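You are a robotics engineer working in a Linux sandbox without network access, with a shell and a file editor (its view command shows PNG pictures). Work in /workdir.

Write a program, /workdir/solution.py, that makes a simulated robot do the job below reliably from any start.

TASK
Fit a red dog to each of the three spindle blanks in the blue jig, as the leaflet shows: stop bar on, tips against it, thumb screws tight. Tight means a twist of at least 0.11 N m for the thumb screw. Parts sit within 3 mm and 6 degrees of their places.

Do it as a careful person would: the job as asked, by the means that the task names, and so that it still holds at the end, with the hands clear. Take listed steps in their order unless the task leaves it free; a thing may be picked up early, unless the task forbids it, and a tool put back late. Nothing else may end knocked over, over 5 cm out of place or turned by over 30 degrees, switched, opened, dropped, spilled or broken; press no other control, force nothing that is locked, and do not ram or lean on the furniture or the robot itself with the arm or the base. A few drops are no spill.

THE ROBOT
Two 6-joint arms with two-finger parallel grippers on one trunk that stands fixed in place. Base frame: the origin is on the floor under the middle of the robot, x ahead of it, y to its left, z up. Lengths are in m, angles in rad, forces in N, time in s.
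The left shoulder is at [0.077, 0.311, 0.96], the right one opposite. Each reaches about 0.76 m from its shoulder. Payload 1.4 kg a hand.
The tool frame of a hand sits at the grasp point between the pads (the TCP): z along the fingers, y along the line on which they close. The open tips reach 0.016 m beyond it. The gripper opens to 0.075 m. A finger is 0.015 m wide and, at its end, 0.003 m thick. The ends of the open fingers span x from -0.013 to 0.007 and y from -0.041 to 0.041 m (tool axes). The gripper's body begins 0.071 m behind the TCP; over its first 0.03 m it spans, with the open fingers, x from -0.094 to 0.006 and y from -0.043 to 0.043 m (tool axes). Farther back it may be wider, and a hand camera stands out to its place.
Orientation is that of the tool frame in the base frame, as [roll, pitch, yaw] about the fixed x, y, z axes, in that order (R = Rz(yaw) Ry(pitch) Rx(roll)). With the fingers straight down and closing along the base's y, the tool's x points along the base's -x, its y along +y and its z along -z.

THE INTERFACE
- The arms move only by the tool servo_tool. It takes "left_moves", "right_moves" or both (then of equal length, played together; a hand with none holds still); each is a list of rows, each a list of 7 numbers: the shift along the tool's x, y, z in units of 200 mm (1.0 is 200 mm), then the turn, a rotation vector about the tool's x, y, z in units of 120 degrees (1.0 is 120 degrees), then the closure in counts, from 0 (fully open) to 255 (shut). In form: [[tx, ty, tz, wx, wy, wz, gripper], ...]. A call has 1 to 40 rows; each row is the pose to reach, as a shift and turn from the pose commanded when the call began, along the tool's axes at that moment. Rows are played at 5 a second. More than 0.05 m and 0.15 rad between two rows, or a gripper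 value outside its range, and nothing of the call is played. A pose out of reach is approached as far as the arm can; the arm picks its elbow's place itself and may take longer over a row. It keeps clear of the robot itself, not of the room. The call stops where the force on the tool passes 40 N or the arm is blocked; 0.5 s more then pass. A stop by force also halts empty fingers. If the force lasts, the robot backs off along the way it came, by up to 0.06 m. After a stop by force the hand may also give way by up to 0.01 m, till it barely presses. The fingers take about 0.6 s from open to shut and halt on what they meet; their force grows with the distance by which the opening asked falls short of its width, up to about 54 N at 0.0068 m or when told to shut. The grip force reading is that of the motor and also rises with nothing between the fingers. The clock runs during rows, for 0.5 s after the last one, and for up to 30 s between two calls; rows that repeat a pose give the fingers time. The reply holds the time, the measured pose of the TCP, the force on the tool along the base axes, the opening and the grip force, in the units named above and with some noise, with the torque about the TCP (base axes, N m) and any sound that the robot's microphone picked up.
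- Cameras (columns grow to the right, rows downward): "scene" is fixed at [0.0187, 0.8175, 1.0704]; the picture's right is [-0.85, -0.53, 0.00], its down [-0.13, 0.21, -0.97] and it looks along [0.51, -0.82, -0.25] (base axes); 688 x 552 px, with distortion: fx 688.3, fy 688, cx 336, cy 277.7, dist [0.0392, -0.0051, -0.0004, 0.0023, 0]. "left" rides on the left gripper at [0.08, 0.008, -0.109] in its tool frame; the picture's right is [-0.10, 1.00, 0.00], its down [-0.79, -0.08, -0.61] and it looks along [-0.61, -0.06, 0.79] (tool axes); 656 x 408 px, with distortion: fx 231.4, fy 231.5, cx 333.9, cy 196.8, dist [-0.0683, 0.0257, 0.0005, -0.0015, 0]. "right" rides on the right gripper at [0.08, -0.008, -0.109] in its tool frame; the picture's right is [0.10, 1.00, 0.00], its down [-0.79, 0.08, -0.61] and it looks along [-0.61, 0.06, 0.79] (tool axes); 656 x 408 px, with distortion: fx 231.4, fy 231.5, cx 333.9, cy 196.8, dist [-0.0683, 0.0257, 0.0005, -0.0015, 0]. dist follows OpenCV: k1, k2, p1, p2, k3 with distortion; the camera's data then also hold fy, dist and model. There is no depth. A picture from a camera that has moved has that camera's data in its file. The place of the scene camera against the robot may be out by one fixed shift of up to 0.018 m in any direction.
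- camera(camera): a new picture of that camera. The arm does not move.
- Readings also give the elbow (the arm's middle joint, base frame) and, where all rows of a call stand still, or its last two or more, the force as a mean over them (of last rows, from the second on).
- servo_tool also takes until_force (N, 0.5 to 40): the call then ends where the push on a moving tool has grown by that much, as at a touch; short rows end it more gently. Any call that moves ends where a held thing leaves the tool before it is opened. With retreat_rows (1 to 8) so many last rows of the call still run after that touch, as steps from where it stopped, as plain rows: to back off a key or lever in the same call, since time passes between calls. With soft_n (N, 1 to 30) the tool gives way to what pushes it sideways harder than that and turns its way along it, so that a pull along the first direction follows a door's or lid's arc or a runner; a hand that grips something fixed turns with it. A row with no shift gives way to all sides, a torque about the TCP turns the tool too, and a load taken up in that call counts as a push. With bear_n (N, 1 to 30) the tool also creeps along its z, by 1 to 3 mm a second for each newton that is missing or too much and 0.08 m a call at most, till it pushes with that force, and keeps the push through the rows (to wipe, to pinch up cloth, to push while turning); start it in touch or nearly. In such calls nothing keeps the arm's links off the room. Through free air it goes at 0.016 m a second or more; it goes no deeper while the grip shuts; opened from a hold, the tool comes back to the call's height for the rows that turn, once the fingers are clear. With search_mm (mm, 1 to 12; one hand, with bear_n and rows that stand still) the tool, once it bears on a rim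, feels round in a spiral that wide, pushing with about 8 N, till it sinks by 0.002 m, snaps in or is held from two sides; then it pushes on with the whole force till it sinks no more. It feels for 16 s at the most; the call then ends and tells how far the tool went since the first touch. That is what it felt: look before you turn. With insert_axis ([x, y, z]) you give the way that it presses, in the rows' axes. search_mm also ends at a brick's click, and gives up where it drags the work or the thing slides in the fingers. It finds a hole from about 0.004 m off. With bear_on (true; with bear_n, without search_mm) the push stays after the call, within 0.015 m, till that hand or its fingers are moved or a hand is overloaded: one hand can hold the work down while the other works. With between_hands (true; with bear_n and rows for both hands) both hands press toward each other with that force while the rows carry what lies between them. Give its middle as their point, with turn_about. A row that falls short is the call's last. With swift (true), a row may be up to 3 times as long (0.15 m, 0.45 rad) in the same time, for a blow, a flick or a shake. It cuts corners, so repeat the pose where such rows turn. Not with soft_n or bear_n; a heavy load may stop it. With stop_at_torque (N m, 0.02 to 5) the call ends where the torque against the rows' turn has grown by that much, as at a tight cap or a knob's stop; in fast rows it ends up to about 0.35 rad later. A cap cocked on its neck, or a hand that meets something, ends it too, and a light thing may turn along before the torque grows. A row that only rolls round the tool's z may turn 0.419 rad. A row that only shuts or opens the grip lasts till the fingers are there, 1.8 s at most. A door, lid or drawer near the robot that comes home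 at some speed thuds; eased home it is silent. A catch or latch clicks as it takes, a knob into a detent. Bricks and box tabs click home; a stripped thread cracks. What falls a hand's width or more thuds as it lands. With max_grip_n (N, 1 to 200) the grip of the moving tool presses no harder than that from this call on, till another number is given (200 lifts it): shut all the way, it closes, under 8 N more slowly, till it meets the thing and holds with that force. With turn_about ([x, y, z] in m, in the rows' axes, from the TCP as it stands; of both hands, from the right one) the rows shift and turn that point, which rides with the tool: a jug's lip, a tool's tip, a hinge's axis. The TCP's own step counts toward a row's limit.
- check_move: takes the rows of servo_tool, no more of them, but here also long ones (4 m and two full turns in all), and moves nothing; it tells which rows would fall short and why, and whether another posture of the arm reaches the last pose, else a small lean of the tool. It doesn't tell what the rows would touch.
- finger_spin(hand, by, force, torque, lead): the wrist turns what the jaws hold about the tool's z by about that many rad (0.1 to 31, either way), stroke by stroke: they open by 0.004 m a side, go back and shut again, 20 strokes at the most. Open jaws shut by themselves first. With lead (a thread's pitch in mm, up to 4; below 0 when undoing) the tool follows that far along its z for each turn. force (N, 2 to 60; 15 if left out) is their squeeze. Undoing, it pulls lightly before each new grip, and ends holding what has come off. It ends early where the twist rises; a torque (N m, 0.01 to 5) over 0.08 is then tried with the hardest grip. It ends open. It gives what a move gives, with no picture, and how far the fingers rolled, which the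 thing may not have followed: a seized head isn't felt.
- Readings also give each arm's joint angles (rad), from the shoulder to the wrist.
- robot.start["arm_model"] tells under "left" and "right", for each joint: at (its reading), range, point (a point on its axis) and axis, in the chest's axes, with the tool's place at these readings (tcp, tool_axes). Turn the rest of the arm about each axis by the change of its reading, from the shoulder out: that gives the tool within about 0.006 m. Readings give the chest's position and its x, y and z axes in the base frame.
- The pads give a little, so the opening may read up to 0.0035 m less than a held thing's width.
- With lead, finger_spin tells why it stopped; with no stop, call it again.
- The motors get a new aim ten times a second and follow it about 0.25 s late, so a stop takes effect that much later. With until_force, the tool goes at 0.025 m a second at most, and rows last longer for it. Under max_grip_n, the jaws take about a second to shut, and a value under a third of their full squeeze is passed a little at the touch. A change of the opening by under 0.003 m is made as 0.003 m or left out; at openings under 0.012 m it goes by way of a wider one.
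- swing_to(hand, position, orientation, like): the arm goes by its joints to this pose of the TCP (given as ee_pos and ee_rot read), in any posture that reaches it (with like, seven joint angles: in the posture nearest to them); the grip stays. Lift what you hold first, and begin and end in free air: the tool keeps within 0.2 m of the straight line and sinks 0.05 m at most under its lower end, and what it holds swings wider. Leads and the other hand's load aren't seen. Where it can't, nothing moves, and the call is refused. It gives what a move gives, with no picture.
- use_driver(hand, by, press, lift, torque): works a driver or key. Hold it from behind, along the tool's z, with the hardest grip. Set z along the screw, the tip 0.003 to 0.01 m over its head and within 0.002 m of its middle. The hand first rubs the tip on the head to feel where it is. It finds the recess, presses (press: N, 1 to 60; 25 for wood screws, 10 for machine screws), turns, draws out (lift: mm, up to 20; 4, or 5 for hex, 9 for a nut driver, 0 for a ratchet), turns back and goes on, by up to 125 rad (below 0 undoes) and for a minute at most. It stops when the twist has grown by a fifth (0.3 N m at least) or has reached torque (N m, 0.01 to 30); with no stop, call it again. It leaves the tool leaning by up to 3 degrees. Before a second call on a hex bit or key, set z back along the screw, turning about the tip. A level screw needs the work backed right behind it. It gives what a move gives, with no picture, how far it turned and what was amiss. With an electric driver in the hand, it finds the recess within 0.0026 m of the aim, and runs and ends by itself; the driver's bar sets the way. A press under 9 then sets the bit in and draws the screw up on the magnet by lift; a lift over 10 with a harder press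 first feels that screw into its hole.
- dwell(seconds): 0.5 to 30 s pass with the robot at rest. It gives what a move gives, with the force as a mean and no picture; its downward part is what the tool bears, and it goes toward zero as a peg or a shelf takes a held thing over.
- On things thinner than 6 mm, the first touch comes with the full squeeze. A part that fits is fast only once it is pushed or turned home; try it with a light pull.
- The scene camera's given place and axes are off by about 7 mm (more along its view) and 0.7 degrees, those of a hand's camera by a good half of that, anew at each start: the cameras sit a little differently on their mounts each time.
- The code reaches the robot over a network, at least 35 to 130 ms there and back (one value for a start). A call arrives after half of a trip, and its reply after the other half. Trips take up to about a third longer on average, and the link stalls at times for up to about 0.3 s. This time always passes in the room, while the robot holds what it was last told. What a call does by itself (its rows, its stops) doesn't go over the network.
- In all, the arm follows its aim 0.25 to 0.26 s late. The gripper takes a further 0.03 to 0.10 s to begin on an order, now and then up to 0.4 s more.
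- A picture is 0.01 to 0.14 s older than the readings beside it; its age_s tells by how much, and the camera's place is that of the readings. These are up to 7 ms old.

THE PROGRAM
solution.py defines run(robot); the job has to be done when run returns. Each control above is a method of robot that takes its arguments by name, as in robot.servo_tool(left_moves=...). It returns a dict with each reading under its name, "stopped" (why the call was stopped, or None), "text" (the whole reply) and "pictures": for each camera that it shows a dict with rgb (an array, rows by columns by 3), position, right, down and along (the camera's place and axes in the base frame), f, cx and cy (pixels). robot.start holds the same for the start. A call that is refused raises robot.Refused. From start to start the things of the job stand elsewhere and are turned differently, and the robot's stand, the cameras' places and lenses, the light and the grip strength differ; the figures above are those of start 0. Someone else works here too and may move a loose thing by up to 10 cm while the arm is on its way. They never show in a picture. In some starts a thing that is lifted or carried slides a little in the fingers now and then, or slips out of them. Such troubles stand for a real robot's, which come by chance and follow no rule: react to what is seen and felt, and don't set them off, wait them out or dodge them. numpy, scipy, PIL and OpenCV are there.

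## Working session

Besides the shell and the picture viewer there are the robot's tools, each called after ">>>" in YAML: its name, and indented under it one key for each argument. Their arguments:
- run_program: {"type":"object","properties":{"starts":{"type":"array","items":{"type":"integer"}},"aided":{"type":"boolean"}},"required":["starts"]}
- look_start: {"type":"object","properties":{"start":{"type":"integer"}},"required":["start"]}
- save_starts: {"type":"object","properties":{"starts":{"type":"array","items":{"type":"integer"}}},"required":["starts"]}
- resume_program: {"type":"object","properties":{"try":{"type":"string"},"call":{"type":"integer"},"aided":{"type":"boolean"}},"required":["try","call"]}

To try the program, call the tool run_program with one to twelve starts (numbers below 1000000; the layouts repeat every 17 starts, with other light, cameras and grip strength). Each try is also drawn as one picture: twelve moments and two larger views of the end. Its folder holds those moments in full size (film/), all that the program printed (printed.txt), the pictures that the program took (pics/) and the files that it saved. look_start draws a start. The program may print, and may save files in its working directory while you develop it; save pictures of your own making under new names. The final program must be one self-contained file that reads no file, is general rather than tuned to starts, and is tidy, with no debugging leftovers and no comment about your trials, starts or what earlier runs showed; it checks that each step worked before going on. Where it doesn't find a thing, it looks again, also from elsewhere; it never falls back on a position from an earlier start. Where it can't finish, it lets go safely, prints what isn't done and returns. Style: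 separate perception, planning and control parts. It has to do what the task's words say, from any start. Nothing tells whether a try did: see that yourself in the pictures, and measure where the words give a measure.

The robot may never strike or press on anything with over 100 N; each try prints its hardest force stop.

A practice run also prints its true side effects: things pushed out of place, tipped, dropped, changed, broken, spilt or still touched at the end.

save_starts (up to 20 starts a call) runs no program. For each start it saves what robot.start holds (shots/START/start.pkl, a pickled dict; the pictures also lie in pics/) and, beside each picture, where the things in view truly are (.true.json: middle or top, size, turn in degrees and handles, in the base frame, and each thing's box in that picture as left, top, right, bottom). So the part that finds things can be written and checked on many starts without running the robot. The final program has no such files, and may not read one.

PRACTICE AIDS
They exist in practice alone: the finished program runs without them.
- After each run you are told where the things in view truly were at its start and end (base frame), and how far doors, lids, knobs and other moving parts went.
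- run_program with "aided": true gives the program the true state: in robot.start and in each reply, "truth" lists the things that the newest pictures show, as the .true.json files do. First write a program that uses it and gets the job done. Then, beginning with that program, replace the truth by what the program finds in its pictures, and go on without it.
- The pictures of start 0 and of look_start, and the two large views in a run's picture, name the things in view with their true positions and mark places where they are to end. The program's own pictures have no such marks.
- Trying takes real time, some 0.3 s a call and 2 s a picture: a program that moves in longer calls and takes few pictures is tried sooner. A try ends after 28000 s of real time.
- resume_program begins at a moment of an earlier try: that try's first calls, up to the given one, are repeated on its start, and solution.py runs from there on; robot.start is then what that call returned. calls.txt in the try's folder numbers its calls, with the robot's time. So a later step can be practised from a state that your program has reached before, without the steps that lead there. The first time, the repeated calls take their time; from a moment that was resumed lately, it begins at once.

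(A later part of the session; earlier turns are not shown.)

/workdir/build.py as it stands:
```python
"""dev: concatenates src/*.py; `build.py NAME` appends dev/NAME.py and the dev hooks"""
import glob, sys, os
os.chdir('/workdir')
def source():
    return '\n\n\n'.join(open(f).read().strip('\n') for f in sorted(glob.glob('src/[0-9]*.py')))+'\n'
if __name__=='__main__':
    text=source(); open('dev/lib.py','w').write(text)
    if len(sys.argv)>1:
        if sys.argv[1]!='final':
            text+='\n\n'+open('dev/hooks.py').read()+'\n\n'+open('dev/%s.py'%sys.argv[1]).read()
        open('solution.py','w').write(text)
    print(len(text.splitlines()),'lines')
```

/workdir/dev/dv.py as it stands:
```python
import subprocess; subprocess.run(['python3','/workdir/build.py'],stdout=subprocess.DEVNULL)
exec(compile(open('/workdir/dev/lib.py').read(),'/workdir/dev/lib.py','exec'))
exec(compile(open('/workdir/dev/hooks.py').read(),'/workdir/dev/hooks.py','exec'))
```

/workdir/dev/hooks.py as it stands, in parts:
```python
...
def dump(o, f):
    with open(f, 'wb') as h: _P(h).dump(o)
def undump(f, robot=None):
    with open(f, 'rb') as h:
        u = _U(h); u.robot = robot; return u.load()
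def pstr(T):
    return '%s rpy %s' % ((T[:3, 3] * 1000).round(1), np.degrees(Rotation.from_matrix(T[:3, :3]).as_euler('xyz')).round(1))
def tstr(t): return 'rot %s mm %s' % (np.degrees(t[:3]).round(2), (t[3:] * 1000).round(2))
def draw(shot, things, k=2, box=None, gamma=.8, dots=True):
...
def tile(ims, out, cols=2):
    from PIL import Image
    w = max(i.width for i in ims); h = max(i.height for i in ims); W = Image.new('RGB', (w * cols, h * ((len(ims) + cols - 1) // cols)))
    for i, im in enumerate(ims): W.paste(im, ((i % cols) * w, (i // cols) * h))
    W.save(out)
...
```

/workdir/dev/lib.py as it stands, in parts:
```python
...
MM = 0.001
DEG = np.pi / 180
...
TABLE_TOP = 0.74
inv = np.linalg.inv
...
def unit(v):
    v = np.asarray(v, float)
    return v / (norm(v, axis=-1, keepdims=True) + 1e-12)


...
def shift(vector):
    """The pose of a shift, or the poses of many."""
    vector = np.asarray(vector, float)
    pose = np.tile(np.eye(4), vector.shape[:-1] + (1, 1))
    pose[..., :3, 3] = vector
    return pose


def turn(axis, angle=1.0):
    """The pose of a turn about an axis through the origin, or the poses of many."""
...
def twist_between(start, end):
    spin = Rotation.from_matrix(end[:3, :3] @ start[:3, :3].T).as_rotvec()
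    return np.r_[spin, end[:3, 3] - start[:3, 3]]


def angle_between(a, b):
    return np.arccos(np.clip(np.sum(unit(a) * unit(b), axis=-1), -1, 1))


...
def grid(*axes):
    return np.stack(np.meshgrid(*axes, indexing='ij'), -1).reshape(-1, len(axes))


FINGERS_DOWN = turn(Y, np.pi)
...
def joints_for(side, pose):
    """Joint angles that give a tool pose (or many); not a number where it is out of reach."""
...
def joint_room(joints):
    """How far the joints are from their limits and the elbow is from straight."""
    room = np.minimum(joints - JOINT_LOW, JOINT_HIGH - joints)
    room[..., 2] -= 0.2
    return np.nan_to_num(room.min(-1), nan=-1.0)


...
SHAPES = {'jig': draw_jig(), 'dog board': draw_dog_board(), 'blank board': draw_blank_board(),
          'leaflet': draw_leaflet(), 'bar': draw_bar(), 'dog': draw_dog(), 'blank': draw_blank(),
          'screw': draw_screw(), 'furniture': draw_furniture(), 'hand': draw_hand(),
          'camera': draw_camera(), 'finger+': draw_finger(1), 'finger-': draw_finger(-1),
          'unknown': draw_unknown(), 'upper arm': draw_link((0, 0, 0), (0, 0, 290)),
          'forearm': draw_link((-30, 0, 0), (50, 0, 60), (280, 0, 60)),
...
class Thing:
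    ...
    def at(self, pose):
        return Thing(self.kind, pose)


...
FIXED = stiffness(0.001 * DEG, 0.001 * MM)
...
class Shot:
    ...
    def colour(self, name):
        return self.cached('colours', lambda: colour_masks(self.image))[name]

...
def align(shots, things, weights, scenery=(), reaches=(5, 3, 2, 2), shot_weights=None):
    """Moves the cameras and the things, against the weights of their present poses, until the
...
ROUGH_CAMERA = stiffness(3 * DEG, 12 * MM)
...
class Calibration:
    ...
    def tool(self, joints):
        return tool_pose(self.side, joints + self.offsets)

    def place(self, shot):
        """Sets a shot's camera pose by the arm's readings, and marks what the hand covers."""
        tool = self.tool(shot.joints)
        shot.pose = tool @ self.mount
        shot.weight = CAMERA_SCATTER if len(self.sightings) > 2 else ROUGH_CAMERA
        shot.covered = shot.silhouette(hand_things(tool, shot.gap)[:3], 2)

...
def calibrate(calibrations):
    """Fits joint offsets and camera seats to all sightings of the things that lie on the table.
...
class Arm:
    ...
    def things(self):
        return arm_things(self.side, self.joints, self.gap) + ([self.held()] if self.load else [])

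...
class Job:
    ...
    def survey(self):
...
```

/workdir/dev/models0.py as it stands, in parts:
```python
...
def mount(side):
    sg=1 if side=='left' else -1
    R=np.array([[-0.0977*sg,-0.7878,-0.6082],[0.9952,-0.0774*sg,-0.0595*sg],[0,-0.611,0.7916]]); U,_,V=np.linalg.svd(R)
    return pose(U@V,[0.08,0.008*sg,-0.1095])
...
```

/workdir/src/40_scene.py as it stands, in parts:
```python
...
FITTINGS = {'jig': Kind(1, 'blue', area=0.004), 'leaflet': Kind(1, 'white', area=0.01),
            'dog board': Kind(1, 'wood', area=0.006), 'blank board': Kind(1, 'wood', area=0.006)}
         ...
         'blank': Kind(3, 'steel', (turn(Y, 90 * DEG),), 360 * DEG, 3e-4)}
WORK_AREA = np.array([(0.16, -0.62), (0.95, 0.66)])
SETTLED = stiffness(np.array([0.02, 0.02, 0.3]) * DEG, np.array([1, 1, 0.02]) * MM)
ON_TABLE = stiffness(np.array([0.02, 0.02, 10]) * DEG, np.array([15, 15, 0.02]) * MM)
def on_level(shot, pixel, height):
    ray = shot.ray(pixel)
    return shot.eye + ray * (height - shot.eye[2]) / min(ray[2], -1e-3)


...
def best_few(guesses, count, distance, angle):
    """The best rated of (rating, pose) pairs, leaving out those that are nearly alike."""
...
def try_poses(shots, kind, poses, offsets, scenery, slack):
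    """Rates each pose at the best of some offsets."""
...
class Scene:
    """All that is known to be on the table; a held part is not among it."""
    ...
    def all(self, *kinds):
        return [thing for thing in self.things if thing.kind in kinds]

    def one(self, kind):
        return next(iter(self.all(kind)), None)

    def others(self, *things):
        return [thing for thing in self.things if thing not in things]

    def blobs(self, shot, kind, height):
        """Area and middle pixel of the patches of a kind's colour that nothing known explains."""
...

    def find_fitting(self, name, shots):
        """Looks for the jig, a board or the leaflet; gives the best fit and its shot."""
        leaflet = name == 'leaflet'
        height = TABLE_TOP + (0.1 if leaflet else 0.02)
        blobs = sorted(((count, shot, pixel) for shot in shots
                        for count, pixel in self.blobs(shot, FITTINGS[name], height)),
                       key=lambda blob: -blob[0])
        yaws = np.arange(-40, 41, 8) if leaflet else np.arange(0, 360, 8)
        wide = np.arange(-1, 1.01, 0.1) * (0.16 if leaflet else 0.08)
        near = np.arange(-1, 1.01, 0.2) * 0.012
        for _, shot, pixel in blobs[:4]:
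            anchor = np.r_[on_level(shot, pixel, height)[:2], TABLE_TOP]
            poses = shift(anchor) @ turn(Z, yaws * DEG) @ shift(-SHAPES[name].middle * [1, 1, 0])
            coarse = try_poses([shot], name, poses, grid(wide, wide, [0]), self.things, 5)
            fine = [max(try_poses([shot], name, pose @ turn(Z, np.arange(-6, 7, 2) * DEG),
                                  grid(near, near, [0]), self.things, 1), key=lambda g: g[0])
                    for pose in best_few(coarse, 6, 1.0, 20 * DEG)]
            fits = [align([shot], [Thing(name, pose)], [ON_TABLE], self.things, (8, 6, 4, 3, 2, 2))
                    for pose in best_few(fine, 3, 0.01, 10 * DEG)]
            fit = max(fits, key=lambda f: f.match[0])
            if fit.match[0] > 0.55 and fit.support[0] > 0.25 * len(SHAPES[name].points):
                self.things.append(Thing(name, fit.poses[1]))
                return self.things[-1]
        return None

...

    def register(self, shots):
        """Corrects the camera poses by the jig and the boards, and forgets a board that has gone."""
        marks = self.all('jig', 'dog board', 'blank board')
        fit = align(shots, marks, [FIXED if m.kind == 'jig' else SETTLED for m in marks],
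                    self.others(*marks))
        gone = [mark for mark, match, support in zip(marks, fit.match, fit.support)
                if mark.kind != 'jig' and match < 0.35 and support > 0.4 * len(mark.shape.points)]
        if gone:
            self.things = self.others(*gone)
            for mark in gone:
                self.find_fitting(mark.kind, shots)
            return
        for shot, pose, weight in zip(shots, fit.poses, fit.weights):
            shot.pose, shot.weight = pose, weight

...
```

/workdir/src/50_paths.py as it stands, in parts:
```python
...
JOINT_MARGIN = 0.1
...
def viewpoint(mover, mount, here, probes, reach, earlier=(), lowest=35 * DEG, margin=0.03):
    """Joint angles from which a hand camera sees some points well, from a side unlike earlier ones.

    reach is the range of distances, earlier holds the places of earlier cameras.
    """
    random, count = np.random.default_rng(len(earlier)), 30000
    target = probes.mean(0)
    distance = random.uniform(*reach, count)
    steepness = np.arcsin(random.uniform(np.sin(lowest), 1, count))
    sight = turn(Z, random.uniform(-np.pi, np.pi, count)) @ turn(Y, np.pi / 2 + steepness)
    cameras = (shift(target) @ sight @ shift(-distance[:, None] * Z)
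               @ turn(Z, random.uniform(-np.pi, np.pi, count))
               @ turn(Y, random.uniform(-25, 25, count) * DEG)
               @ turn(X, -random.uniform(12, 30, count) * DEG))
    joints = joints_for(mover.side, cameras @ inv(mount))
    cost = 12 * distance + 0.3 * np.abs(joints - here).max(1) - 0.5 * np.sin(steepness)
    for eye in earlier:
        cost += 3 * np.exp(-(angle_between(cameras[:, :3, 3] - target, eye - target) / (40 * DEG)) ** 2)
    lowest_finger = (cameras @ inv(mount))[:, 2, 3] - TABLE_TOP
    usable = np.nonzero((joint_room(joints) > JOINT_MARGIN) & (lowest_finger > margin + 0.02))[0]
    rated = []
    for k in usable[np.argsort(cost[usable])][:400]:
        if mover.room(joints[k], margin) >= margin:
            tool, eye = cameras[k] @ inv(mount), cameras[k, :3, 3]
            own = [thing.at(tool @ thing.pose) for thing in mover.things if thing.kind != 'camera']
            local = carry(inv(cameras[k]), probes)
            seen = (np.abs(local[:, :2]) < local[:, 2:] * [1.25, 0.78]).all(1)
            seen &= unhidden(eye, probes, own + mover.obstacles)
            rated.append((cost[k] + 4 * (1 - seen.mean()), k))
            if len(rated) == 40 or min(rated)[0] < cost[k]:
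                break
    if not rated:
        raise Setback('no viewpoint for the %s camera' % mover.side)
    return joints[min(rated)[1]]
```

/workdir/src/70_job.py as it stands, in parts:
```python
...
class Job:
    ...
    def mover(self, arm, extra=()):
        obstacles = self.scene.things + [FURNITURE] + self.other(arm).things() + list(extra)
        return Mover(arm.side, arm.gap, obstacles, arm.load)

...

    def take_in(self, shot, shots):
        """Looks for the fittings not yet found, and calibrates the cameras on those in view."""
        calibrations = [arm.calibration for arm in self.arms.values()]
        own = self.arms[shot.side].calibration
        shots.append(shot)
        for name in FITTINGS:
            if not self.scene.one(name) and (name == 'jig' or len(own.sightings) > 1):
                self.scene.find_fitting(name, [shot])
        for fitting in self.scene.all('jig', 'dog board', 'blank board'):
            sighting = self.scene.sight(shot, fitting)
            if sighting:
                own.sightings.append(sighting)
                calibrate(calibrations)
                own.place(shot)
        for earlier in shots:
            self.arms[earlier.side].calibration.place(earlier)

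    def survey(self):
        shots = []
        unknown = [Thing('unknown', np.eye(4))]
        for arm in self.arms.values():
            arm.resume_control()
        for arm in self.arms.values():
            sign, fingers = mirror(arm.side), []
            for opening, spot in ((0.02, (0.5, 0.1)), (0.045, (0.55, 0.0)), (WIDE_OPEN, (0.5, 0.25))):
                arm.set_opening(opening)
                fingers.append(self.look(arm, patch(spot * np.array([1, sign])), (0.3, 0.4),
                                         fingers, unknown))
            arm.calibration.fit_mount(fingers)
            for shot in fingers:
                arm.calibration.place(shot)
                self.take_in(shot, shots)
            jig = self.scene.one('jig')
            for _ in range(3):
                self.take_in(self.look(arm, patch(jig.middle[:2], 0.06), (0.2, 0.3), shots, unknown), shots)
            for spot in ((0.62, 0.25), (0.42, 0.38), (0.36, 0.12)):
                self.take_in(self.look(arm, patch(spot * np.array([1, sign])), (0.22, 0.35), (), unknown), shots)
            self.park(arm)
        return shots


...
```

>>> run_program:
  starts: [0,2]
  aided: true

```text
start 0: the program ran to its end; ended at 100 s after 64 calls; force stops 0; side effects: none; picture: runs/008_start0/film.png
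truly, at the start (base frame, m): stop bar middle [0.605, 0.275, 0.761], turned -4.0 degrees; carrier dog middle [0.54, 0.34, 0.784], turned -94.0 degrees; spindle blank middle [0.517, -0.192, 0.77], turned 147.0 degrees; carrier dog middle [0.535, 0.28, 0.784], turned -94.0 degrees; spindle blank middle [0.565, -0.206, 0.77], turned 73.0 degrees; carrier dog middle [0.531, 0.221, 0.784], turned -94.0 degrees; spindle blank middle [0.613, -0.22, 0.77], turned 0.0 degrees; thumb screw middle [0.421, 0.458, 0.751], turned 104.0 degrees; thumb screw middle [0.38, 0.369, 0.751], turned -44.0 degrees; thumb screw middle [0.383, 0.175, 0.751], turned -163.0 degrees; dog board middle [0.535, 0.28, 0.763], turned -94.0 degrees
truly, at the end (base frame, m): stop bar middle [0.605, 0.275, 0.761], turned -4.0 degrees; carrier dog middle [0.54, 0.34, 0.784], turned -94.0 degrees; spindle blank middle [0.517, -0.192, 0.77], turned 147.0 degrees; carrier dog middle [0.535, 0.28, 0.784], turned -94.0 degrees; spindle blank middle [0.565, -0.206, 0.77], turned 73.0 degrees; carrier dog middle [0.531, 0.221, 0.784], turned -94.0 degrees; spindle blank middle [0.613, -0.22, 0.77], turned 0.0 degrees; thumb screw middle [0.421, 0.458, 0.751], turned 104.0 degrees; thumb screw middle [0.38, 0.369, 0.751], turned -44.0 degrees; thumb screw middle [0.383, 0.175, 0.751], turned -163.0 degrees; dog board middle [0.535, 0.28, 0.763], turned -94.0 degrees
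jig [515.5  68.4 740. ] rpy [-0.  -0.  -2.5]
dog board [517.8 262.2 740. ] rpy [  0.    0.  -96.6]
blank board [ 541.5 -213.1  740. ] rpy [ 0.  -0.  70.9]
left [ 1.23  0.76 -0.65  4.71 -1.61  2.03] rot [-0.3  -0.07 -0.32] mm [-0.03  2.82 -3.39] 12
right [ 0.8  -0.18  1.86 -2.05  1.7   1.03] rot [ 0.07  0.33 -0.  ] mm [ 1.41  1.13 -0.84] 1
time 100.4 180.7382025718689 13.680738815

start 2: the program ran to its end; ended at 110 s after 64 calls; force stops 0; side effects: none; picture: runs/008_start2/film.png
truly, at the start (base frame, m): stop bar middle [0.682, 0.194, 0.759], turned -97.0 degrees; carrier dog middle [0.552, 0.214, 0.784], turned -83.0 degrees; spindle blank middle [0.427, -0.307, 0.77], turned 152.0 degrees; carrier dog middle [0.559, 0.155, 0.784], turned -83.0 degrees; spindle blank middle [0.476, -0.318, 0.77], turned 78.0 degrees; carrier dog middle [0.567, 0.095, 0.784], turned -83.0 degrees; spindle blank middle [0.525, -0.328, 0.77], turned 5.0 degrees; thumb screw middle [0.4, 0.182, 0.751], turned -142.0 degrees; thumb screw middle [0.525, 0.113, 0.758], turned 98.0 degrees; thumb screw middle [0.484, 0.006, 0.757], turned 77.0 degrees; blank board middle [0.476, -0.318, 0.755], turned -102.0 degrees; dog board middle [0.559, 0.155, 0.763], turned -83.0 degrees
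truly, at the end (base frame, m): stop bar middle [0.682, 0.194, 0.759], turned -97.0 degrees; carrier dog middle [0.552, 0.214, 0.784], turned -83.0 degrees; spindle blank middle [0.427, -0.307, 0.77], turned 152.0 degrees; carrier dog middle [0.559, 0.155, 0.784], turned -83.0 degrees; spindle blank middle [0.476, -0.318, 0.77], turned 78.0 degrees; carrier dog middle [0.567, 0.095, 0.784], turned -83.0 degrees; spindle blank middle [0.525, -0.328, 0.77], turned 5.0 degrees; thumb screw middle [0.4, 0.182, 0.751], turned -142.0 degrees; thumb screw middle [0.525, 0.113, 0.758], turned 98.0 degrees; thumb screw middle [0.484, 0.006, 0.757], turned 77.0 degrees; blank board middle [0.476, -0.318, 0.755], turned -102.0 degrees
jig [522.8 -73.9 740. ] rpy [ 0.   0.  -2.8]
left [0. 0. 0. 0. 0. 0.] rot [ 0.04  0.68 -0.01] mm [-2.12 -6.1   2.27] 0
right [-1.32 -1.71  2.02  0.96 -1.06 -1.71] rot [ 0.11  0.34 -0.21] mm [-2.03  3.25  6.46] 2
time 110.2 188.05677938461304 9.17771045
```

```bash
cd /workdir/dev && cat > t3.py <<'E'
exec(open('/workdir/dev/dv.py').read())
job,S,log=undump(sys.argv[1]+'/survey.pkl')
for s in S: print(s.side,pstr(s.pose))
tile([draw(s,job.scene.things,.75) for s in S[:9]]+[draw(s,job.scene.things,.75) for s in S[9:15]],'/tmp/m.png',3)
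E
python3 t3.py ../runs/008_start2
```

```text
left [ 334.2  196.1 1019.4] rpy [123.6  33.5  70.3]
left [ 425.   -89.3 1047.7] rpy [134.1  31.7 128.7]
left [ 465.9  466.3 1000.3] rpy [-153.5  -29.2 -140.2]
left [ 418.3 -207.3  922.4] rpy [104.7  40.1 139.8]
left [555.7 -61.6 983.1] rpy [158.4 -29.  -78.8]
left [638.1  40.6 926.9] rpy [100.9 -43.5 -47.2]
left [602.5 427.7 925.7] rpy [108.8 -20.7   8.8]
left [ 402.9  381.8 1010.8] rpy [161.7  -9.3  50.9]
left [440.1 141.3 993.8] rpy [156.   -2.1  -7.4]
right [ 316.2 -166.  1027. ] rpy [126.6  23.   96. ]
right [ 428.8  138.4 1012.4] rpy [124.7 -31.4  26.6]
right [ 415.7 -425.6 1024.4] rpy [-164.8   16.1  -38.6]
right [ 583.8 -264.6  919.7] rpy [ 110.4    9.3 -160.3]
right [ 624.4 -230.8 1001.6] rpy [ 125.    26.1 -141.5]
right [ 346.5 -131.9  909.2] rpy [111.2   8.1  84.7]
right [ 442.1 -266.1  938.1] rpy [110.6   8.   85.4]
right [ 342.3 -337.4  992.5] rpy [143.7  -8.   41.4]
right [ 341.7 -125.4 1008.3] rpy [160.7 -10.5  50.6]
```

View /tmp/m.png

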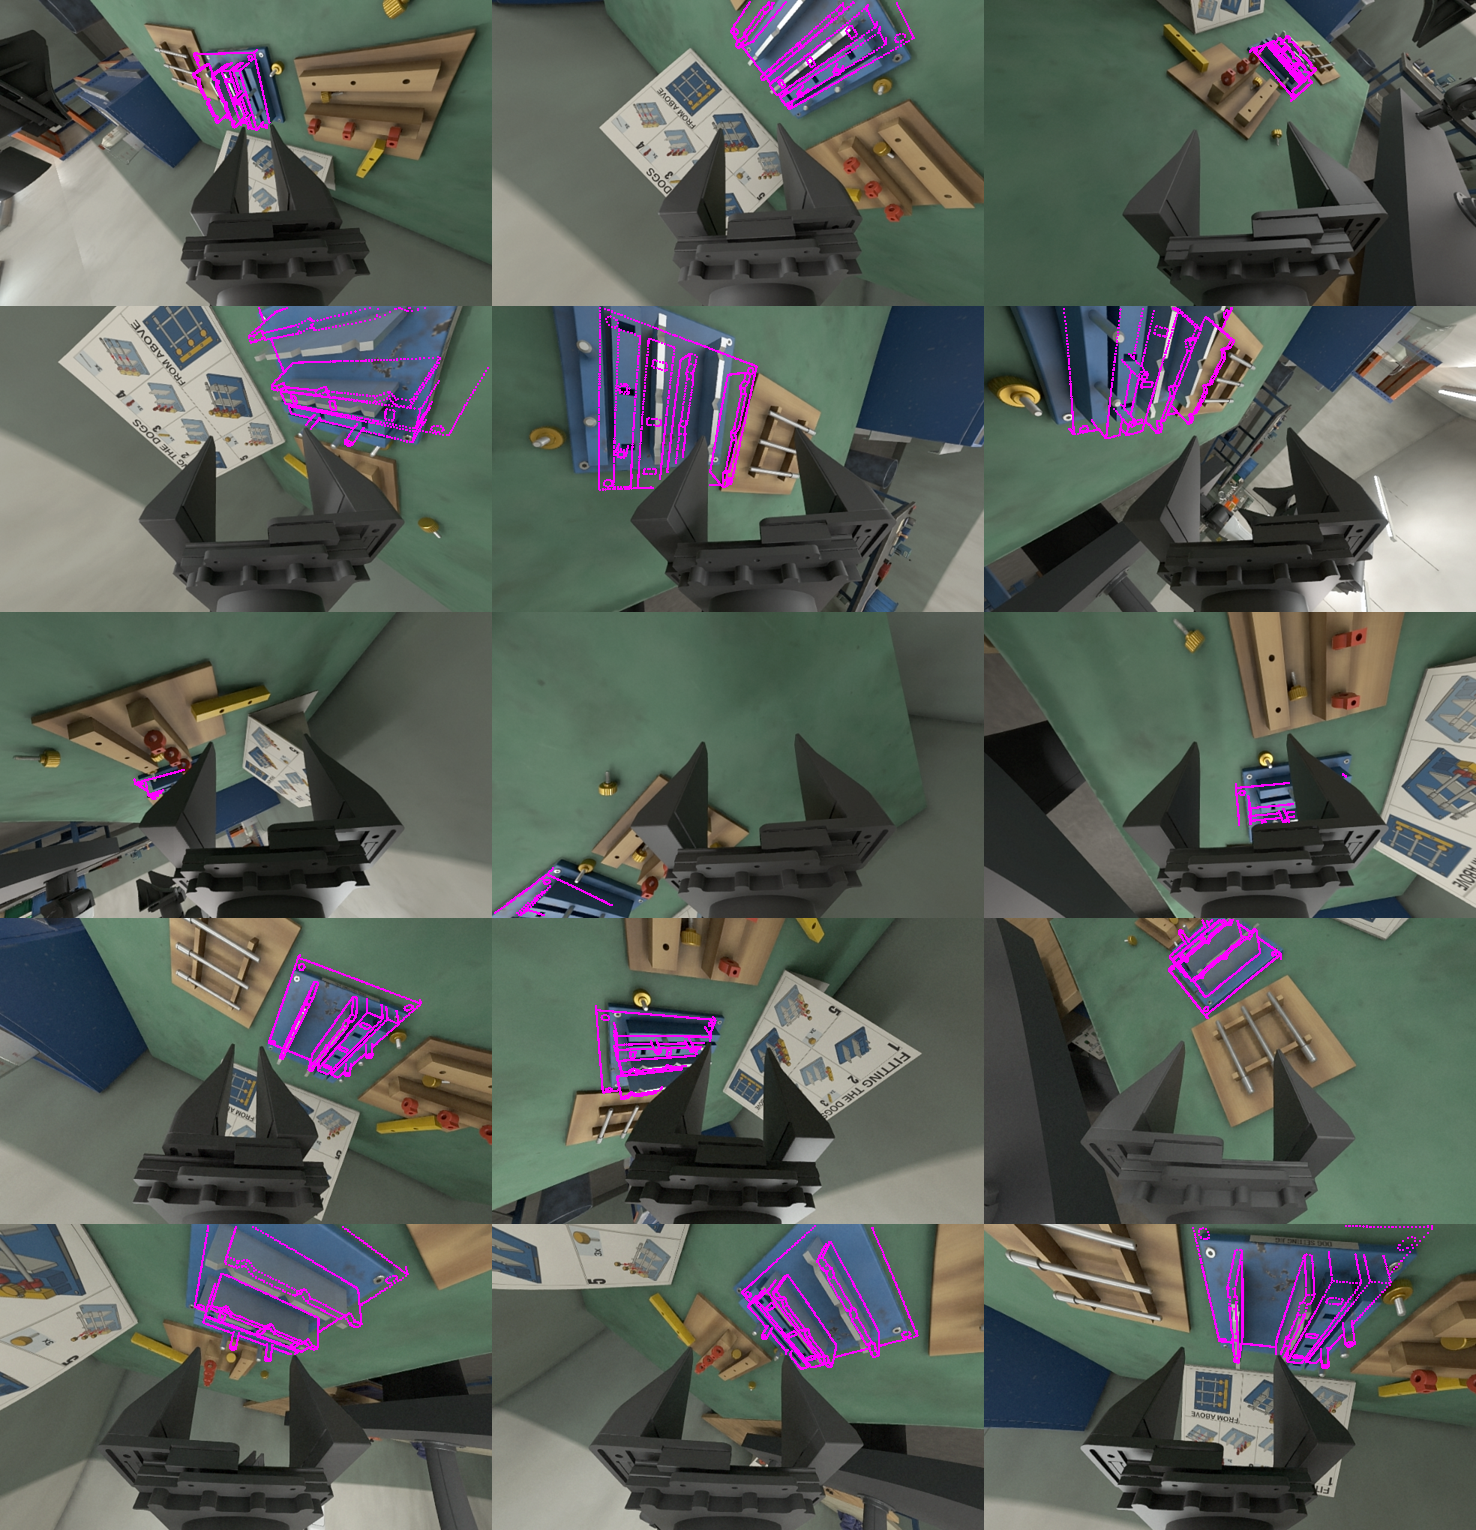

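```bash
cd /workdir/src && python3 - <<'E'
s=open('40_scene.py').read()
a=s.index("    def find_fitting"); b=s.index("    def register")
s=s[:a]+'''    def close_in(self, shot, name, pose, scenery):
        """Fits the jig, a board or the leaflet to one picture, from within a centimetre."""
        near = np.arange(-12, 13, 2) * MM
        _, pose = max(try_poses([shot], name, pose @ turn(Z, np.arange(-6, 7, 2) * DEG),
                                grid(near, near, [0]), scenery, 2), key=lambda guess: guess[0])
        fit = align([shot], [Thing(name, pose)], [ON_TABLE], scenery, (8, 6, 4, 3, 2, 2),
                    [10 * ROUGH_CAMERA])
        enough = fit.support[0] / (fit.support[0] + 0.05 * len(SHAPES[name].points))
        return fit.match[0] * enough, pose, inv(fit.poses[0]) @ fit.poses[1]

    def find_fittings(self, names, shots):
        """Looks for one of some fittings that share a colour, in each patch of that colour."""
        leaflet = 'leaflet' in names
        height = TABLE_TOP + (0.1 if leaflet else 0.02)
        yaws = np.arange(-40, 41, 8) if leaflet else np.arange(0, 360, 8)
        wide = np.arange(-1, 1.01, 0.1) * (0.16 if leaflet else 0.09)
        for shot in shots:
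            for _, pixel in sorted(self.blobs(shot, FITTINGS[names[0]], height),
                                   key=lambda blob: -blob[0])[:3]:
                if all(self.one(name) for name in names):
                    return
                anchor = shift(np.r_[on_level(shot, pixel, height)[:2], TABLE_TOP])
                rated = []
                for name in names:
                    poses = anchor @ turn(Z, yaws * DEG) @ shift(-SHAPES[name].middle * [1, 1, 0])
                    coarse = try_poses([shot], name, poses, grid(wide, wide, [0]), self.things, 5)
                    rated += [(*self.close_in(shot, name, pose, self.things)[:2], name)
                              for pose in best_few(coarse, 5, 1.0, 20 * DEG)]
                quality, pose, name = max(rated, key=lambda entry: entry[0])
                self.note('fitting', name, quality, sorted((round(r[0], 2), r[2]) for r in rated)[::-1])
                if quality > 0.58 and not self.one(name):
                    self.things.append(Thing(name, pose))

    def note(self, *a):
        print(*a)

    def sight(self, shot, fitting, spread):
        """A fitting's pose as one picture shows it, for the calibration; None if unclear."""
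        scenery = self.others(fitting)
        wide = np.linspace(-spread, spread, 2 * round(spread / 0.006) + 1)
        guesses = try_poses([shot], fitting.kind, fitting.pose @ turn(Z, np.array([-5, 0, 5]) * DEG),
                            grid(wide, wide, [0]), scenery, 4)
        quality, _, seen = max((self.close_in(shot, fitting.kind, pose, scenery)
                                for pose in best_few(guesses, 2, 0.012, 1)), key=lambda e: e[0])
        self.note('sight', shot.side, fitting.kind, round(quality, 2))
        if quality < 0.58:
            return None
        fit = align([shot], [fitting.at(shot.pose @ seen)], [FIXED], (), (3, 2), [ROUGH_CAMERA])
        return shot.joints, fitting, inv(fit.poses[0]) @ shot.pose @ seen, fit.weights[0]

'''+s[b:]
s=s.replace('''            for mark in gone:
                self.find_fitting(mark.kind, shots)
''','''            self.find_fittings(BOARDS, shots)
''')
s=s.replace("WORK_AREA =","BOARDS = ('dog board', 'blank board')\nWORK_AREA =")
open('40_scene.py','w').write(s)

s=open('70_job.py').read()
a=s.index("    def take_in"); b=s.index("    def survey")
s=s[:a]+'''    def take_in(self, shot, shots):
        """Looks for the fittings not yet found, and calibrates the cameras on those in view."""
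        calibrations = [arm.calibration for arm in self.arms.values()]
        own = self.arms[shot.side].calibration
        shots.append(shot)
        own.place(shot)
        for names in (('jig',), BOARDS):
            if names == ('jig',) or len(own.sightings) > 2:
                self.scene.find_fittings(names, [shot])
            for fitting in self.scene.all(*names):
                sighting = self.scene.sight(shot, fitting, 0.012 if len(own.sightings) > 3 else 0.06)
                if sighting:
                    own.sightings.append(sighting)
                    calibrate(calibrations)
                    own.place(shot)

'''+s[b:]
s=s.replace('''                arm.calibration.place(shot)
                self.take_in(shot, shots)''','''                self.take_in(shot, shots)''')
open('70_job.py','w').write(s)

s=open('50_paths.py').read()
a=s.index("    distance = random.uniform(*reach, count)"); b=s.index("    rated = []")
s=s[:a]+'''    tilt, bearing = random.uniform(0, 65 * DEG, count), random.uniform(-np.pi, np.pi, count)
    tools = (turn(Z, bearing) @ turn(Y, tilt) @ turn(Z, random.uniform(-np.pi, np.pi, count))
             @ FINGERS_DOWN)
    aside, above = random.uniform(-0.6, 0.6, count), random.uniform(0.2, 0.6, count)
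    sight = np.einsum('nij,nj->ni', (tools @ mount)[:, :3, :3],
                      unit(np.c_[aside, -above, np.ones(count)]))
    distance = random.uniform(*reach, count)
    tools[:, :3, 3] = target - sight * distance[:, None] - (tools @ mount)[:, :3, 3]
    cameras, joints = tools @ mount, joints_for(mover.side, tools)
    cost = 12 * distance + 0.3 * np.abs(joints - here).max(1) + sight[:, 2] + 0.4 * tilt
    cost += np.abs(aside) * 0.7 + np.abs(above - 0.42) * 2
    for eye in earlier:
        cost += 2 * np.exp(-(angle_between(-sight, eye - target) / (35 * DEG)) ** 2)
    usable = np.nonzero((joint_room(joints) > JOINT_MARGIN) & (-sight[:, 2] > np.sin(lowest))
                        & (tools[:, 2, 3] > TABLE_TOP + margin + 0.02))[0]
'''+s[b:]
s=s.replace("tool, eye = cameras[k] @ inv(mount), cameras[k, :3, 3]","tool, eye = tools[k], cameras[k, :3, 3]").replace("4 * (1 - seen.mean())","6 * (1 - seen.mean())").replace("[:400]","[:1500]").replace("len(rated) == 40","len(rated) == 120")
open('50_paths.py','w').write(s)
E
cd ../dev && cat > t4.py <<'E'
exec(open('/workdir/dev/dv.py').read())
job,S,log=undump(sys.argv[1]+'/survey.pkl')
job.scene=Scene(); shots=[]
for a in job.arms.values(): c=a.calibration; c.offsets=np.zeros(6); c.mount=c.finger_mount; c.sightings=[]
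for s in S:
    t=time.time(); job.take_in(s,shots); print('  ',np.degrees(job.arms[s.side].calibration.offsets),round(time.time()-t,1))
for s in S: job.arms[s.side].calibration.place(s)
for t in job.scene.things: print(t.kind,pstr(t.pose))
tile([draw(s,job.scene.things,.75) for s in S[:9]]+[draw(s,job.scene.things,.75) for s in S[9:15]],'/tmp/m.png',3)
E
python3 t4.py ../runs/008_start2; python3 t4.py ../runs/008_start0
```

```text
fitting jig 0.8751774880598941 [(np.float64(0.88), 'jig'), (np.float64(0.38), 'jig'), (np.float64(0.37), 'jig'), (np.float64(0.34), 'jig'), (np.float64(0.33), 'jig')]
sight left jig 0.88
   [-0.31 -0.44 -0.95 -2.84 -1.11 -1.02] 1.7
sight left jig 0.88
   [ 0.05  1.61 -3.76 -2.19 -0.88 -0.7 ] 0.4
sight left jig 0.83
fitting dog board 0.8879803761242846 [(np.float64(0.89), 'dog board'), (np.float64(0.7), 'dog board'), (np.float64(0.58), 'blank board'), (np.float64(0.57), 'blank board'), (np.float64(0.53), 'dog board'), (np.float64(0.5), 'dog board'), (np.float64(0.5), 'blank board'), (np.float64(0.45), 'blank board'), (np.float64(0.35), 'dog board'), (np.float64(0.32), 'blank board')]
fitting blank board 0.7161629434954009 [(np.float64(0.72), 'blank board'), (np.float64(0.72), 'blank board'), (np.float64(0.71), 'blank board'), (np.float64(0.69), 'blank board'), (np.float64(0.68), 'dog board'), (np.float64(0.49), 'dog board'), (np.float64(0.49), 'dog board'), (np.float64(0.47), 'dog board'), (np.float64(0.46), 'dog board'), (np.float64(0.42), 'blank board')]
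sight left dog board 0.89
sight left blank board 0.71
   [ 0.2   0.31 -1.7  -2.93 -0.73 -0.31] 4.3
sight left jig 0.87
sight left dog board 0.77
sight left blank board 0.06
   [-0.17  0.49 -1.65 -3.14 -0.84 -0.29] 0.8
sight left jig 0.89
sight left dog board 0.12
sight left blank board 0.56
   [-0.25  0.5  -1.53 -3.21 -0.92 -0.19] 0.6
sight left jig 0.84
sight left dog board 0.04
sight left blank board 0.51
   [-0.41  0.77 -1.98 -2.91 -0.92 -0.12] 0.6
sight left jig 0.63
sight left dog board 0.86
sight left blank board 0.48
   [-0.44  0.6  -1.71 -3.06 -0.99 -0.03] 0.9
sight left jig 0.77
sight left dog board 0.84
sight left blank board 0.0
   [-0.5   0.55 -1.61 -3.18 -1.09  0.08] 0.8
sight left jig 0.78
sight left dog board 0.9
sight left blank board 0.0
   [-0.38  0.4  -1.37 -3.34 -1.04  0.21] 0.9
sight right jig 0.89
sight right dog board 0.84
sight right blank board 0.54
   [-3.38 -0.07 -0.11  1.03 -1.63 -4.69] 1.1
sight right jig 0.88
sight right dog board 0.85
sight right blank board 0.64
   [-3.22  1.12 -1.69  2.16 -1.81 -4.82] 1.5
sight right jig 0.84
sight right dog board 0.82
sight right blank board 0.62
   [-3.35  0.6  -1.    2.16 -1.81 -4.63] 1.6
sight right jig 0.82
sight right dog board 0.84
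sight right blank board 0.49
   [-3.45  0.54 -0.93  2.33 -1.71 -4.52] 1.1
sight right jig 0.9
sight right dog board 0.91
sight right blank board 0.62
   [-3.49  0.54 -0.88  2.38 -1.75 -4.44] 1.4
sight right jig 0.88
sight right dog board 0.76
sight right blank board 0.54
   [-3.49  0.44 -0.65  2.19 -1.78 -4.43] 1.2
sight right jig 0.74
sight right dog board 0.17
sight right blank board 0.62
   [-3.54  0.17 -0.19  2.02 -1.8  -4.21] 1.1
sight right jig 0.73
sight right dog board 0.0
sight right blank board 0.54
   [-3.55  0.07 -0.04  1.95 -1.79 -4.12] 0.8
sight right jig 0.86
sight right dog board 0.87
sight right blank board 0.66
   [-3.55  0.18 -0.2   2.04 -1.7  -4.11] 1.8
jig [544.7 -86.9 740. ] rpy [ 0.   0.  -2.6]
dog board [574.3 129.2 740. ] rpy [  0.    0.  -85.8]
blank board [ 469.3 -341.9  740. ] rpy [  0.    0.  165.5]
fitting jig 0.8625716296370765 [(np.float64(0.86), 'jig'), (np.float64(0.4), 'jig'), (np.float64(0.38), 'jig'), (np.float64(0.36), 'jig'), (np.float64(0.31), 'jig')]
sight left jig 0.86
   [ 0.56 -0.52  0.52  4.64 -1.25  1.95] 1.5
sight left jig 0.87
   [ 0.15  2.12 -3.13  6.08 -1.15  1.54] 0.4
sight left jig 0.86
fitting dog board 0.8608776844070962 [(np.float64(0.86), 'dog board'), (np.float64(0.7), 'dog board'), (np.float64(0.53), 'blank board'), (np.float64(0.53), 'blank board'), (np.float64(0.52), 'blank board'), (np.float64(0.5), 'dog board'), (np.float64(0.5), 'blank board'), (np.float64(0.37), 'dog board'), (np.float64(0.3), 'dog board'), (np.float64(0.28), 'blank board')]
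fitting blank board 0.7230851633636851 [(np.float64(0.72), 'blank board'), (np.float64(0.65), 'blank board'), (np.float64(0.65), 'blank board'), (np.float64(0.58), 'dog board'), (np.float64(0.58), 'blank board'), (np.float64(0.55), 'dog board'), (np.float64(0.54), 'blank board'), (np.float64(0.38), 'dog board'), (np.float64(0.37), 'dog board'), (np.float64(0.35), 'dog board')]
sight left dog board 0.86
sight left blank board 0.73
   [-0.19  0.55 -0.7   5.16 -1.47  2.02] 4.1
sight left jig 0.9
sight left dog board 0.7
sight left blank board 0.0
   [-0.18  0.56 -0.86  5.31 -1.31  2.1 ] 0.7
sight left jig 0.87
sight left dog board 0.87
sight left blank board 0.25
   [-0.27  0.39 -0.27  4.71 -1.43  2.3 ] 0.8
sight left jig 0.82
sight left dog board 0.0
sight left blank board 0.84
   [-0.68  0.53 -0.57  5.08 -1.39  2.48] 0.8
sight left jig 0.79
sight left dog board 0.78
sight left blank board 0.65
   [-0.63  0.38 -0.35  4.96 -1.61  2.68] 1.0
sight left jig 0.17
sight left dog board 0.86
sight left blank board 0.64
   [-0.45  0.49 -0.46  4.96 -1.72  2.69] 0.9
sight left jig 0.82
sight left dog board 0.82
sight left blank board 0.11
   [-0.4   0.57 -0.61  5.05 -1.67  2.66] 1.0
sight right jig 0.81
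sight right dog board 0.41
sight right blank board 0.82
   [ 1.43 -0.35  0.51  0.23  1.15 -1.14] 1.3
sight right jig 0.89
sight right dog board 0.87
sight right blank board 0.86
   [ 1.34  0.38 -0.38  0.31  1.   -1.73] 1.3
sight right jig 0.74
sight right dog board 0.87
sight right blank board 0.86
   [ 1.34  0.47 -0.94  1.26  0.8  -1.2 ] 1.4
sight right jig 0.83
sight right dog board 0.83
sight right blank board 0.37
   [ 1.28  0.65 -1.12  1.43  1.06 -1.07] 1.0
sight right jig 0.81
sight right dog board 0.82
sight right blank board 0.05
   [ 1.25  0.71 -1.11  1.47  1.26 -0.97] 1.0
sight right jig 0.83
sight right dog board 0.83
sight right blank board 0.31
   [ 1.23  0.67 -1.04  1.47  1.34 -0.95] 1.1
sight right jig 0.72
sight right dog board 0.24
sight right blank board 0.86
   [ 1.21  0.54 -0.86  1.42  1.31 -0.92] 1.2
sight right jig 0.0
sight right dog board 0.0
sight right blank board 0.8
   [ 1.2   0.49 -0.81  1.4   1.36 -0.86] 0.7
sight right jig 0.8
sight right dog board 0.8
sight right blank board 0.57
   [ 1.21  0.4  -0.6   1.23  1.45 -0.85] 1.2
jig [529.2  94.9 740. ] rpy [0.  0.  1.1]
dog board [519.8 287.6 740. ] rpy [  0.    0.  -93.2]
blank board [ 560.1 -200.   740. ] rpy [   0.     0.  -105.9]
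```

```bash
cd /workdir/dev && cat > t5.py <<'E'
exec(open('/workdir/dev/dv.py').read())
Scene.note=lambda *a:None
job,S,log=undump(sys.argv[1]+'/survey.pkl')
job.scene=Scene(); shots=[]
for a in job.arms.values(): c=a.calibration; c.offsets=np.zeros(6); c.mount=c.finger_mount; c.sightings=[]
for s in S: job.take_in(s,shots)
C=[a.calibration for a in job.arms.values()]
def show(full):
    for t in job.scene.things: print(t.kind,pstr(t.pose))
    for c in C:
        print(np.degrees(c.offsets),tstr(twist_between(c.finger_mount,c.mount)))
        if full:
          for q,m,seen,w in c.sightings: print('   ',m.kind[:3],tstr(twist_between(c.tool(q)@c.mount@seen,m.pose)),np.degrees(q).round())
show(0)
for i in range(10): calibrate(C)
show(1)
for t in S[-1].truth+S[0].truth:
    if 'board' in t['name']: print(t)
dump((job,S),'/tmp/t5.pkl')
E
python3 t5.py ../runs/008_start0
```

```text
jig [529.2  94.9 740. ] rpy [0.  0.  1.1]
dog board [519.8 287.6 740. ] rpy [  0.    0.  -93.2]
blank board [ 560.1 -200.   740. ] rpy [   0.     0.  -105.9]
[-1.9   0.6  -0.69  5.13 -1.67  2.58] rot [-0.1  -0.79 -0.01] mm [ 0.45 -0.19  0.75]
[ 1.21  0.4  -0.6   1.23  1.45 -0.85] rot [ 0.02 -0.4  -0.11] mm [-0.38  0.45 -0.6 ]
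jig [529.2  94.9 740. ] rpy [0.  0.  1.1]
dog board [519.8 287.6 740. ] rpy [  0.    0.  -93.2]
blank board [ 560.1 -200.   740. ] rpy [   0.     0.  -105.9]
[-1.9   0.6  -0.69  5.13 -1.67  2.58] rot [-0.1  -0.79 -0.01] mm [ 0.45 -0.19  0.75]
    jig rot [ 0.36 -0.15  0.08] mm [0.42 3.3  0.4 ] [11. 23. 90. 49. 56.  9.]
    jig rot [ 0.47 -0.23  0.01] mm [ 0.11  2.15 -1.59] [34. 48. 47. 52. 89. 81.]
    jig rot [ 0.18 -0.68 -0.28] mm [ 3.67 -1.46  3.19] [-36.  43.  99.  62.  24. 103.]
    dog rot [-0.35 -0.79 -0.24] mm [ 3.61 -1.23  2.52] [-36.  43.  99.  62.  24. 103.]
    bla rot [-0.45 -0.96 -0.38] mm [ 2.72 -4.45  4.26] [-36.  43.  99.  62.  24. 103.]
    jig rot [ 0.25 -0.32  0.01] mm [0.39 0.46 0.48] [ 17.  59.  48.  53.  78. 107.]
    dog rot [-0.65  0.45  0.54] mm [-1.04  0.95 -0.08] [ 17.  59.  48.  53.  78. 107.]
    jig rot [ 0.1  -0.41 -0.04] mm [ 1.38  0.15 -2.67] [ 41.  40.  77.  46. 122.  95.]
    dog rot [-0.28 -0.12  0.05] mm [ 0.7   2.03 -3.53] [ 41.  40.  77.  46. 122.  95.]
    jig rot [ 0.59 -0.04 -0.13] mm [-3.09  3.44 -1.72] [ 19.  61.  39.  58.  50. -93.]
    bla rot [ 0.7  -0.09 -0.25] mm [-3.73  3.37 -4.25] [ 19.  61.  39.  58.  50. -93.]
    jig rot [ 0.05 -0.06 -0.1 ] mm [-0.49 -2.61  0.94] [ -7.  54.  53.  46.  60. -83.]
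    dog rot [-0.37 -0.2   0.02] mm [-0.93 -1.86  0.21] [ -7.  54.  53.  46.  60. -83.]
    bla rot [ 0.04 -0.24  0.78] mm [  1.32 -16.45  -0.64] [ -7.  54.  53.  46.  60. -83.]
    dog rot [-0.44 -0.51  0.12] mm [ 3.16 -3.29  2.06] [ -7.  23. 100.  47.  98. -50.]
    bla rot [-0.47 -0.42 -0.29] mm [  6.47 -10.22   4.09] [ -7.  23. 100.  47.  98. -50.]
    jig rot [ 0.26 -0.56  0.19] mm [2.27 2.02 0.87] [34. 28. 93. 55. 99. -8.]
    dog rot [0.34 0.09 0.37] mm [0.42 2.25 0.05] [34. 28. 93. 55. 99. -8.]
[ 1.21  0.4  -0.6   1.23  1.45 -0.85] rot [ 0.02 -0.4  -0.11] mm [-0.38  0.45 -0.6 ]
    jig rot [ 0.13 -0.21  0.19] mm [-1.36  1.75 -0.59] [ 39.  38.  61.  65. 111. -51.]
    bla rot [ 0.94 -0.32  0.05] mm [-0.67  0.39  0.34] [ 39.  38.  61.  65. 111. -51.]
    jig rot [-0.08  0.12  0.04] mm [-0.09 -1.08 -1.94] [ 65.  66.  49.  66. 150. -80.]
    dog rot [-0.04 -0.3   0.12] mm [-0.48 -0.45 -3.45] [ 65.  66.  49.  66. 150. -80.]
    bla rot [-0.25 -0.16 -0.15] mm [ 0.35 -2.18 -1.08] [ 65.  66.  49.  66. 150. -80.]
    jig rot [-0.61 -0.46  0.15] mm [1.71 2.13 3.06] [ -17.   24.   91.   78.   59. -111.]
    dog rot [0.12 0.45 0.32] mm [-0.2  12.91  0.94] [ -17.   24.   91.   78.   59. -111.]
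    bla rot [ 0.11 -0.69 -0.03] mm [2.63 0.64 3.52] [ -17.   24.   91.   78.   59. -111.]
    jig rot [-0.2   0.02  0.11] mm [ 0.15 -1.21 -1.29] [  20.   63.   29.   72.   43. -104.]
    dog rot [-0.35 -0.05  0.14] mm [-0.6  -1.35 -1.32] [  20.   63.   29.   72.   43. -104.]
    jig rot [-0.38  0.17  0.01] mm [-0.18 -2.55 -2.44] [  21.   61.   42.   55.   39. -109.]
    dog rot [-0.46  0.11  0.08] mm [-1.12 -2.29 -3.34] [  21.   61.   42.   55.   39. -109.]
    jig rot [-0.3   0.08  0.04] mm [-0.   -1.97 -1.07] [  25.   67.   29.   66.   47. -111.]
    dog rot [-0.46 -0.03  0.09] mm [-0.61 -1.77 -1.49] [  25.   67.   29.   66.   47. -111.]
    jig rot [-0.24 -0.29 -0.3 ] mm [-1.86  4.43  1.5 ] [  -1.   50.   56.   68.   73. -108.]
    bla rot [0.3  0.04 0.11] mm [-0.07  1.83  1.47] [  -1.   50.   56.   68.   73. -108.]
    bla rot [ 0.36 -0.57 -0.37] mm [3.95 0.99 3.05] [  6.  59.  51.  84. 106. -81.]
    jig rot [ 0.24 -0.64 -0.02] mm [2.88 1.12 1.13] [ 35.  30.  85.  74.  84. -79.]
    dog rot [-0.02 -0.81 -0.01] mm [1.35 0.32 2.79] [ 35.  30.  85.  74.  84. -79.]
{'name': 'blank board', 'centre': [0.565, -0.206, 0.755], 'size': [0.2, 0.21, 0.031], 'yaw': -107.0, 'tilt': 0, 'foot_top_z': [0.74, 0.771]}
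{'name': 'dog board', 'centre': [0.535, 0.28, 0.763], 'size': [0.2, 0.21, 0.046], 'yaw': -94.0, 'tilt': 0, 'foot_top_z': [0.74, 0.786]}
{'name': 'dog board', 'centre': [0.535, 0.28, 0.763], 'size': [0.2, 0.21, 0.046], 'yaw': -94.0, 'tilt': 0, 'foot_top_z': [0.74, 0.786]}
{'name': 'blank board', 'centre': [0.565, -0.206, 0.755], 'size': [0.2, 0.21, 0.031], 'yaw': -107.0, 'tilt': 0, 'foot_top_z': [0.74, 0.771]}
```

```bash
cd /workdir && sed -i "s/        print(\*a)/        pass/" src/40_scene.py && python3 build.py x_survey
```

```text
1536 lines
```

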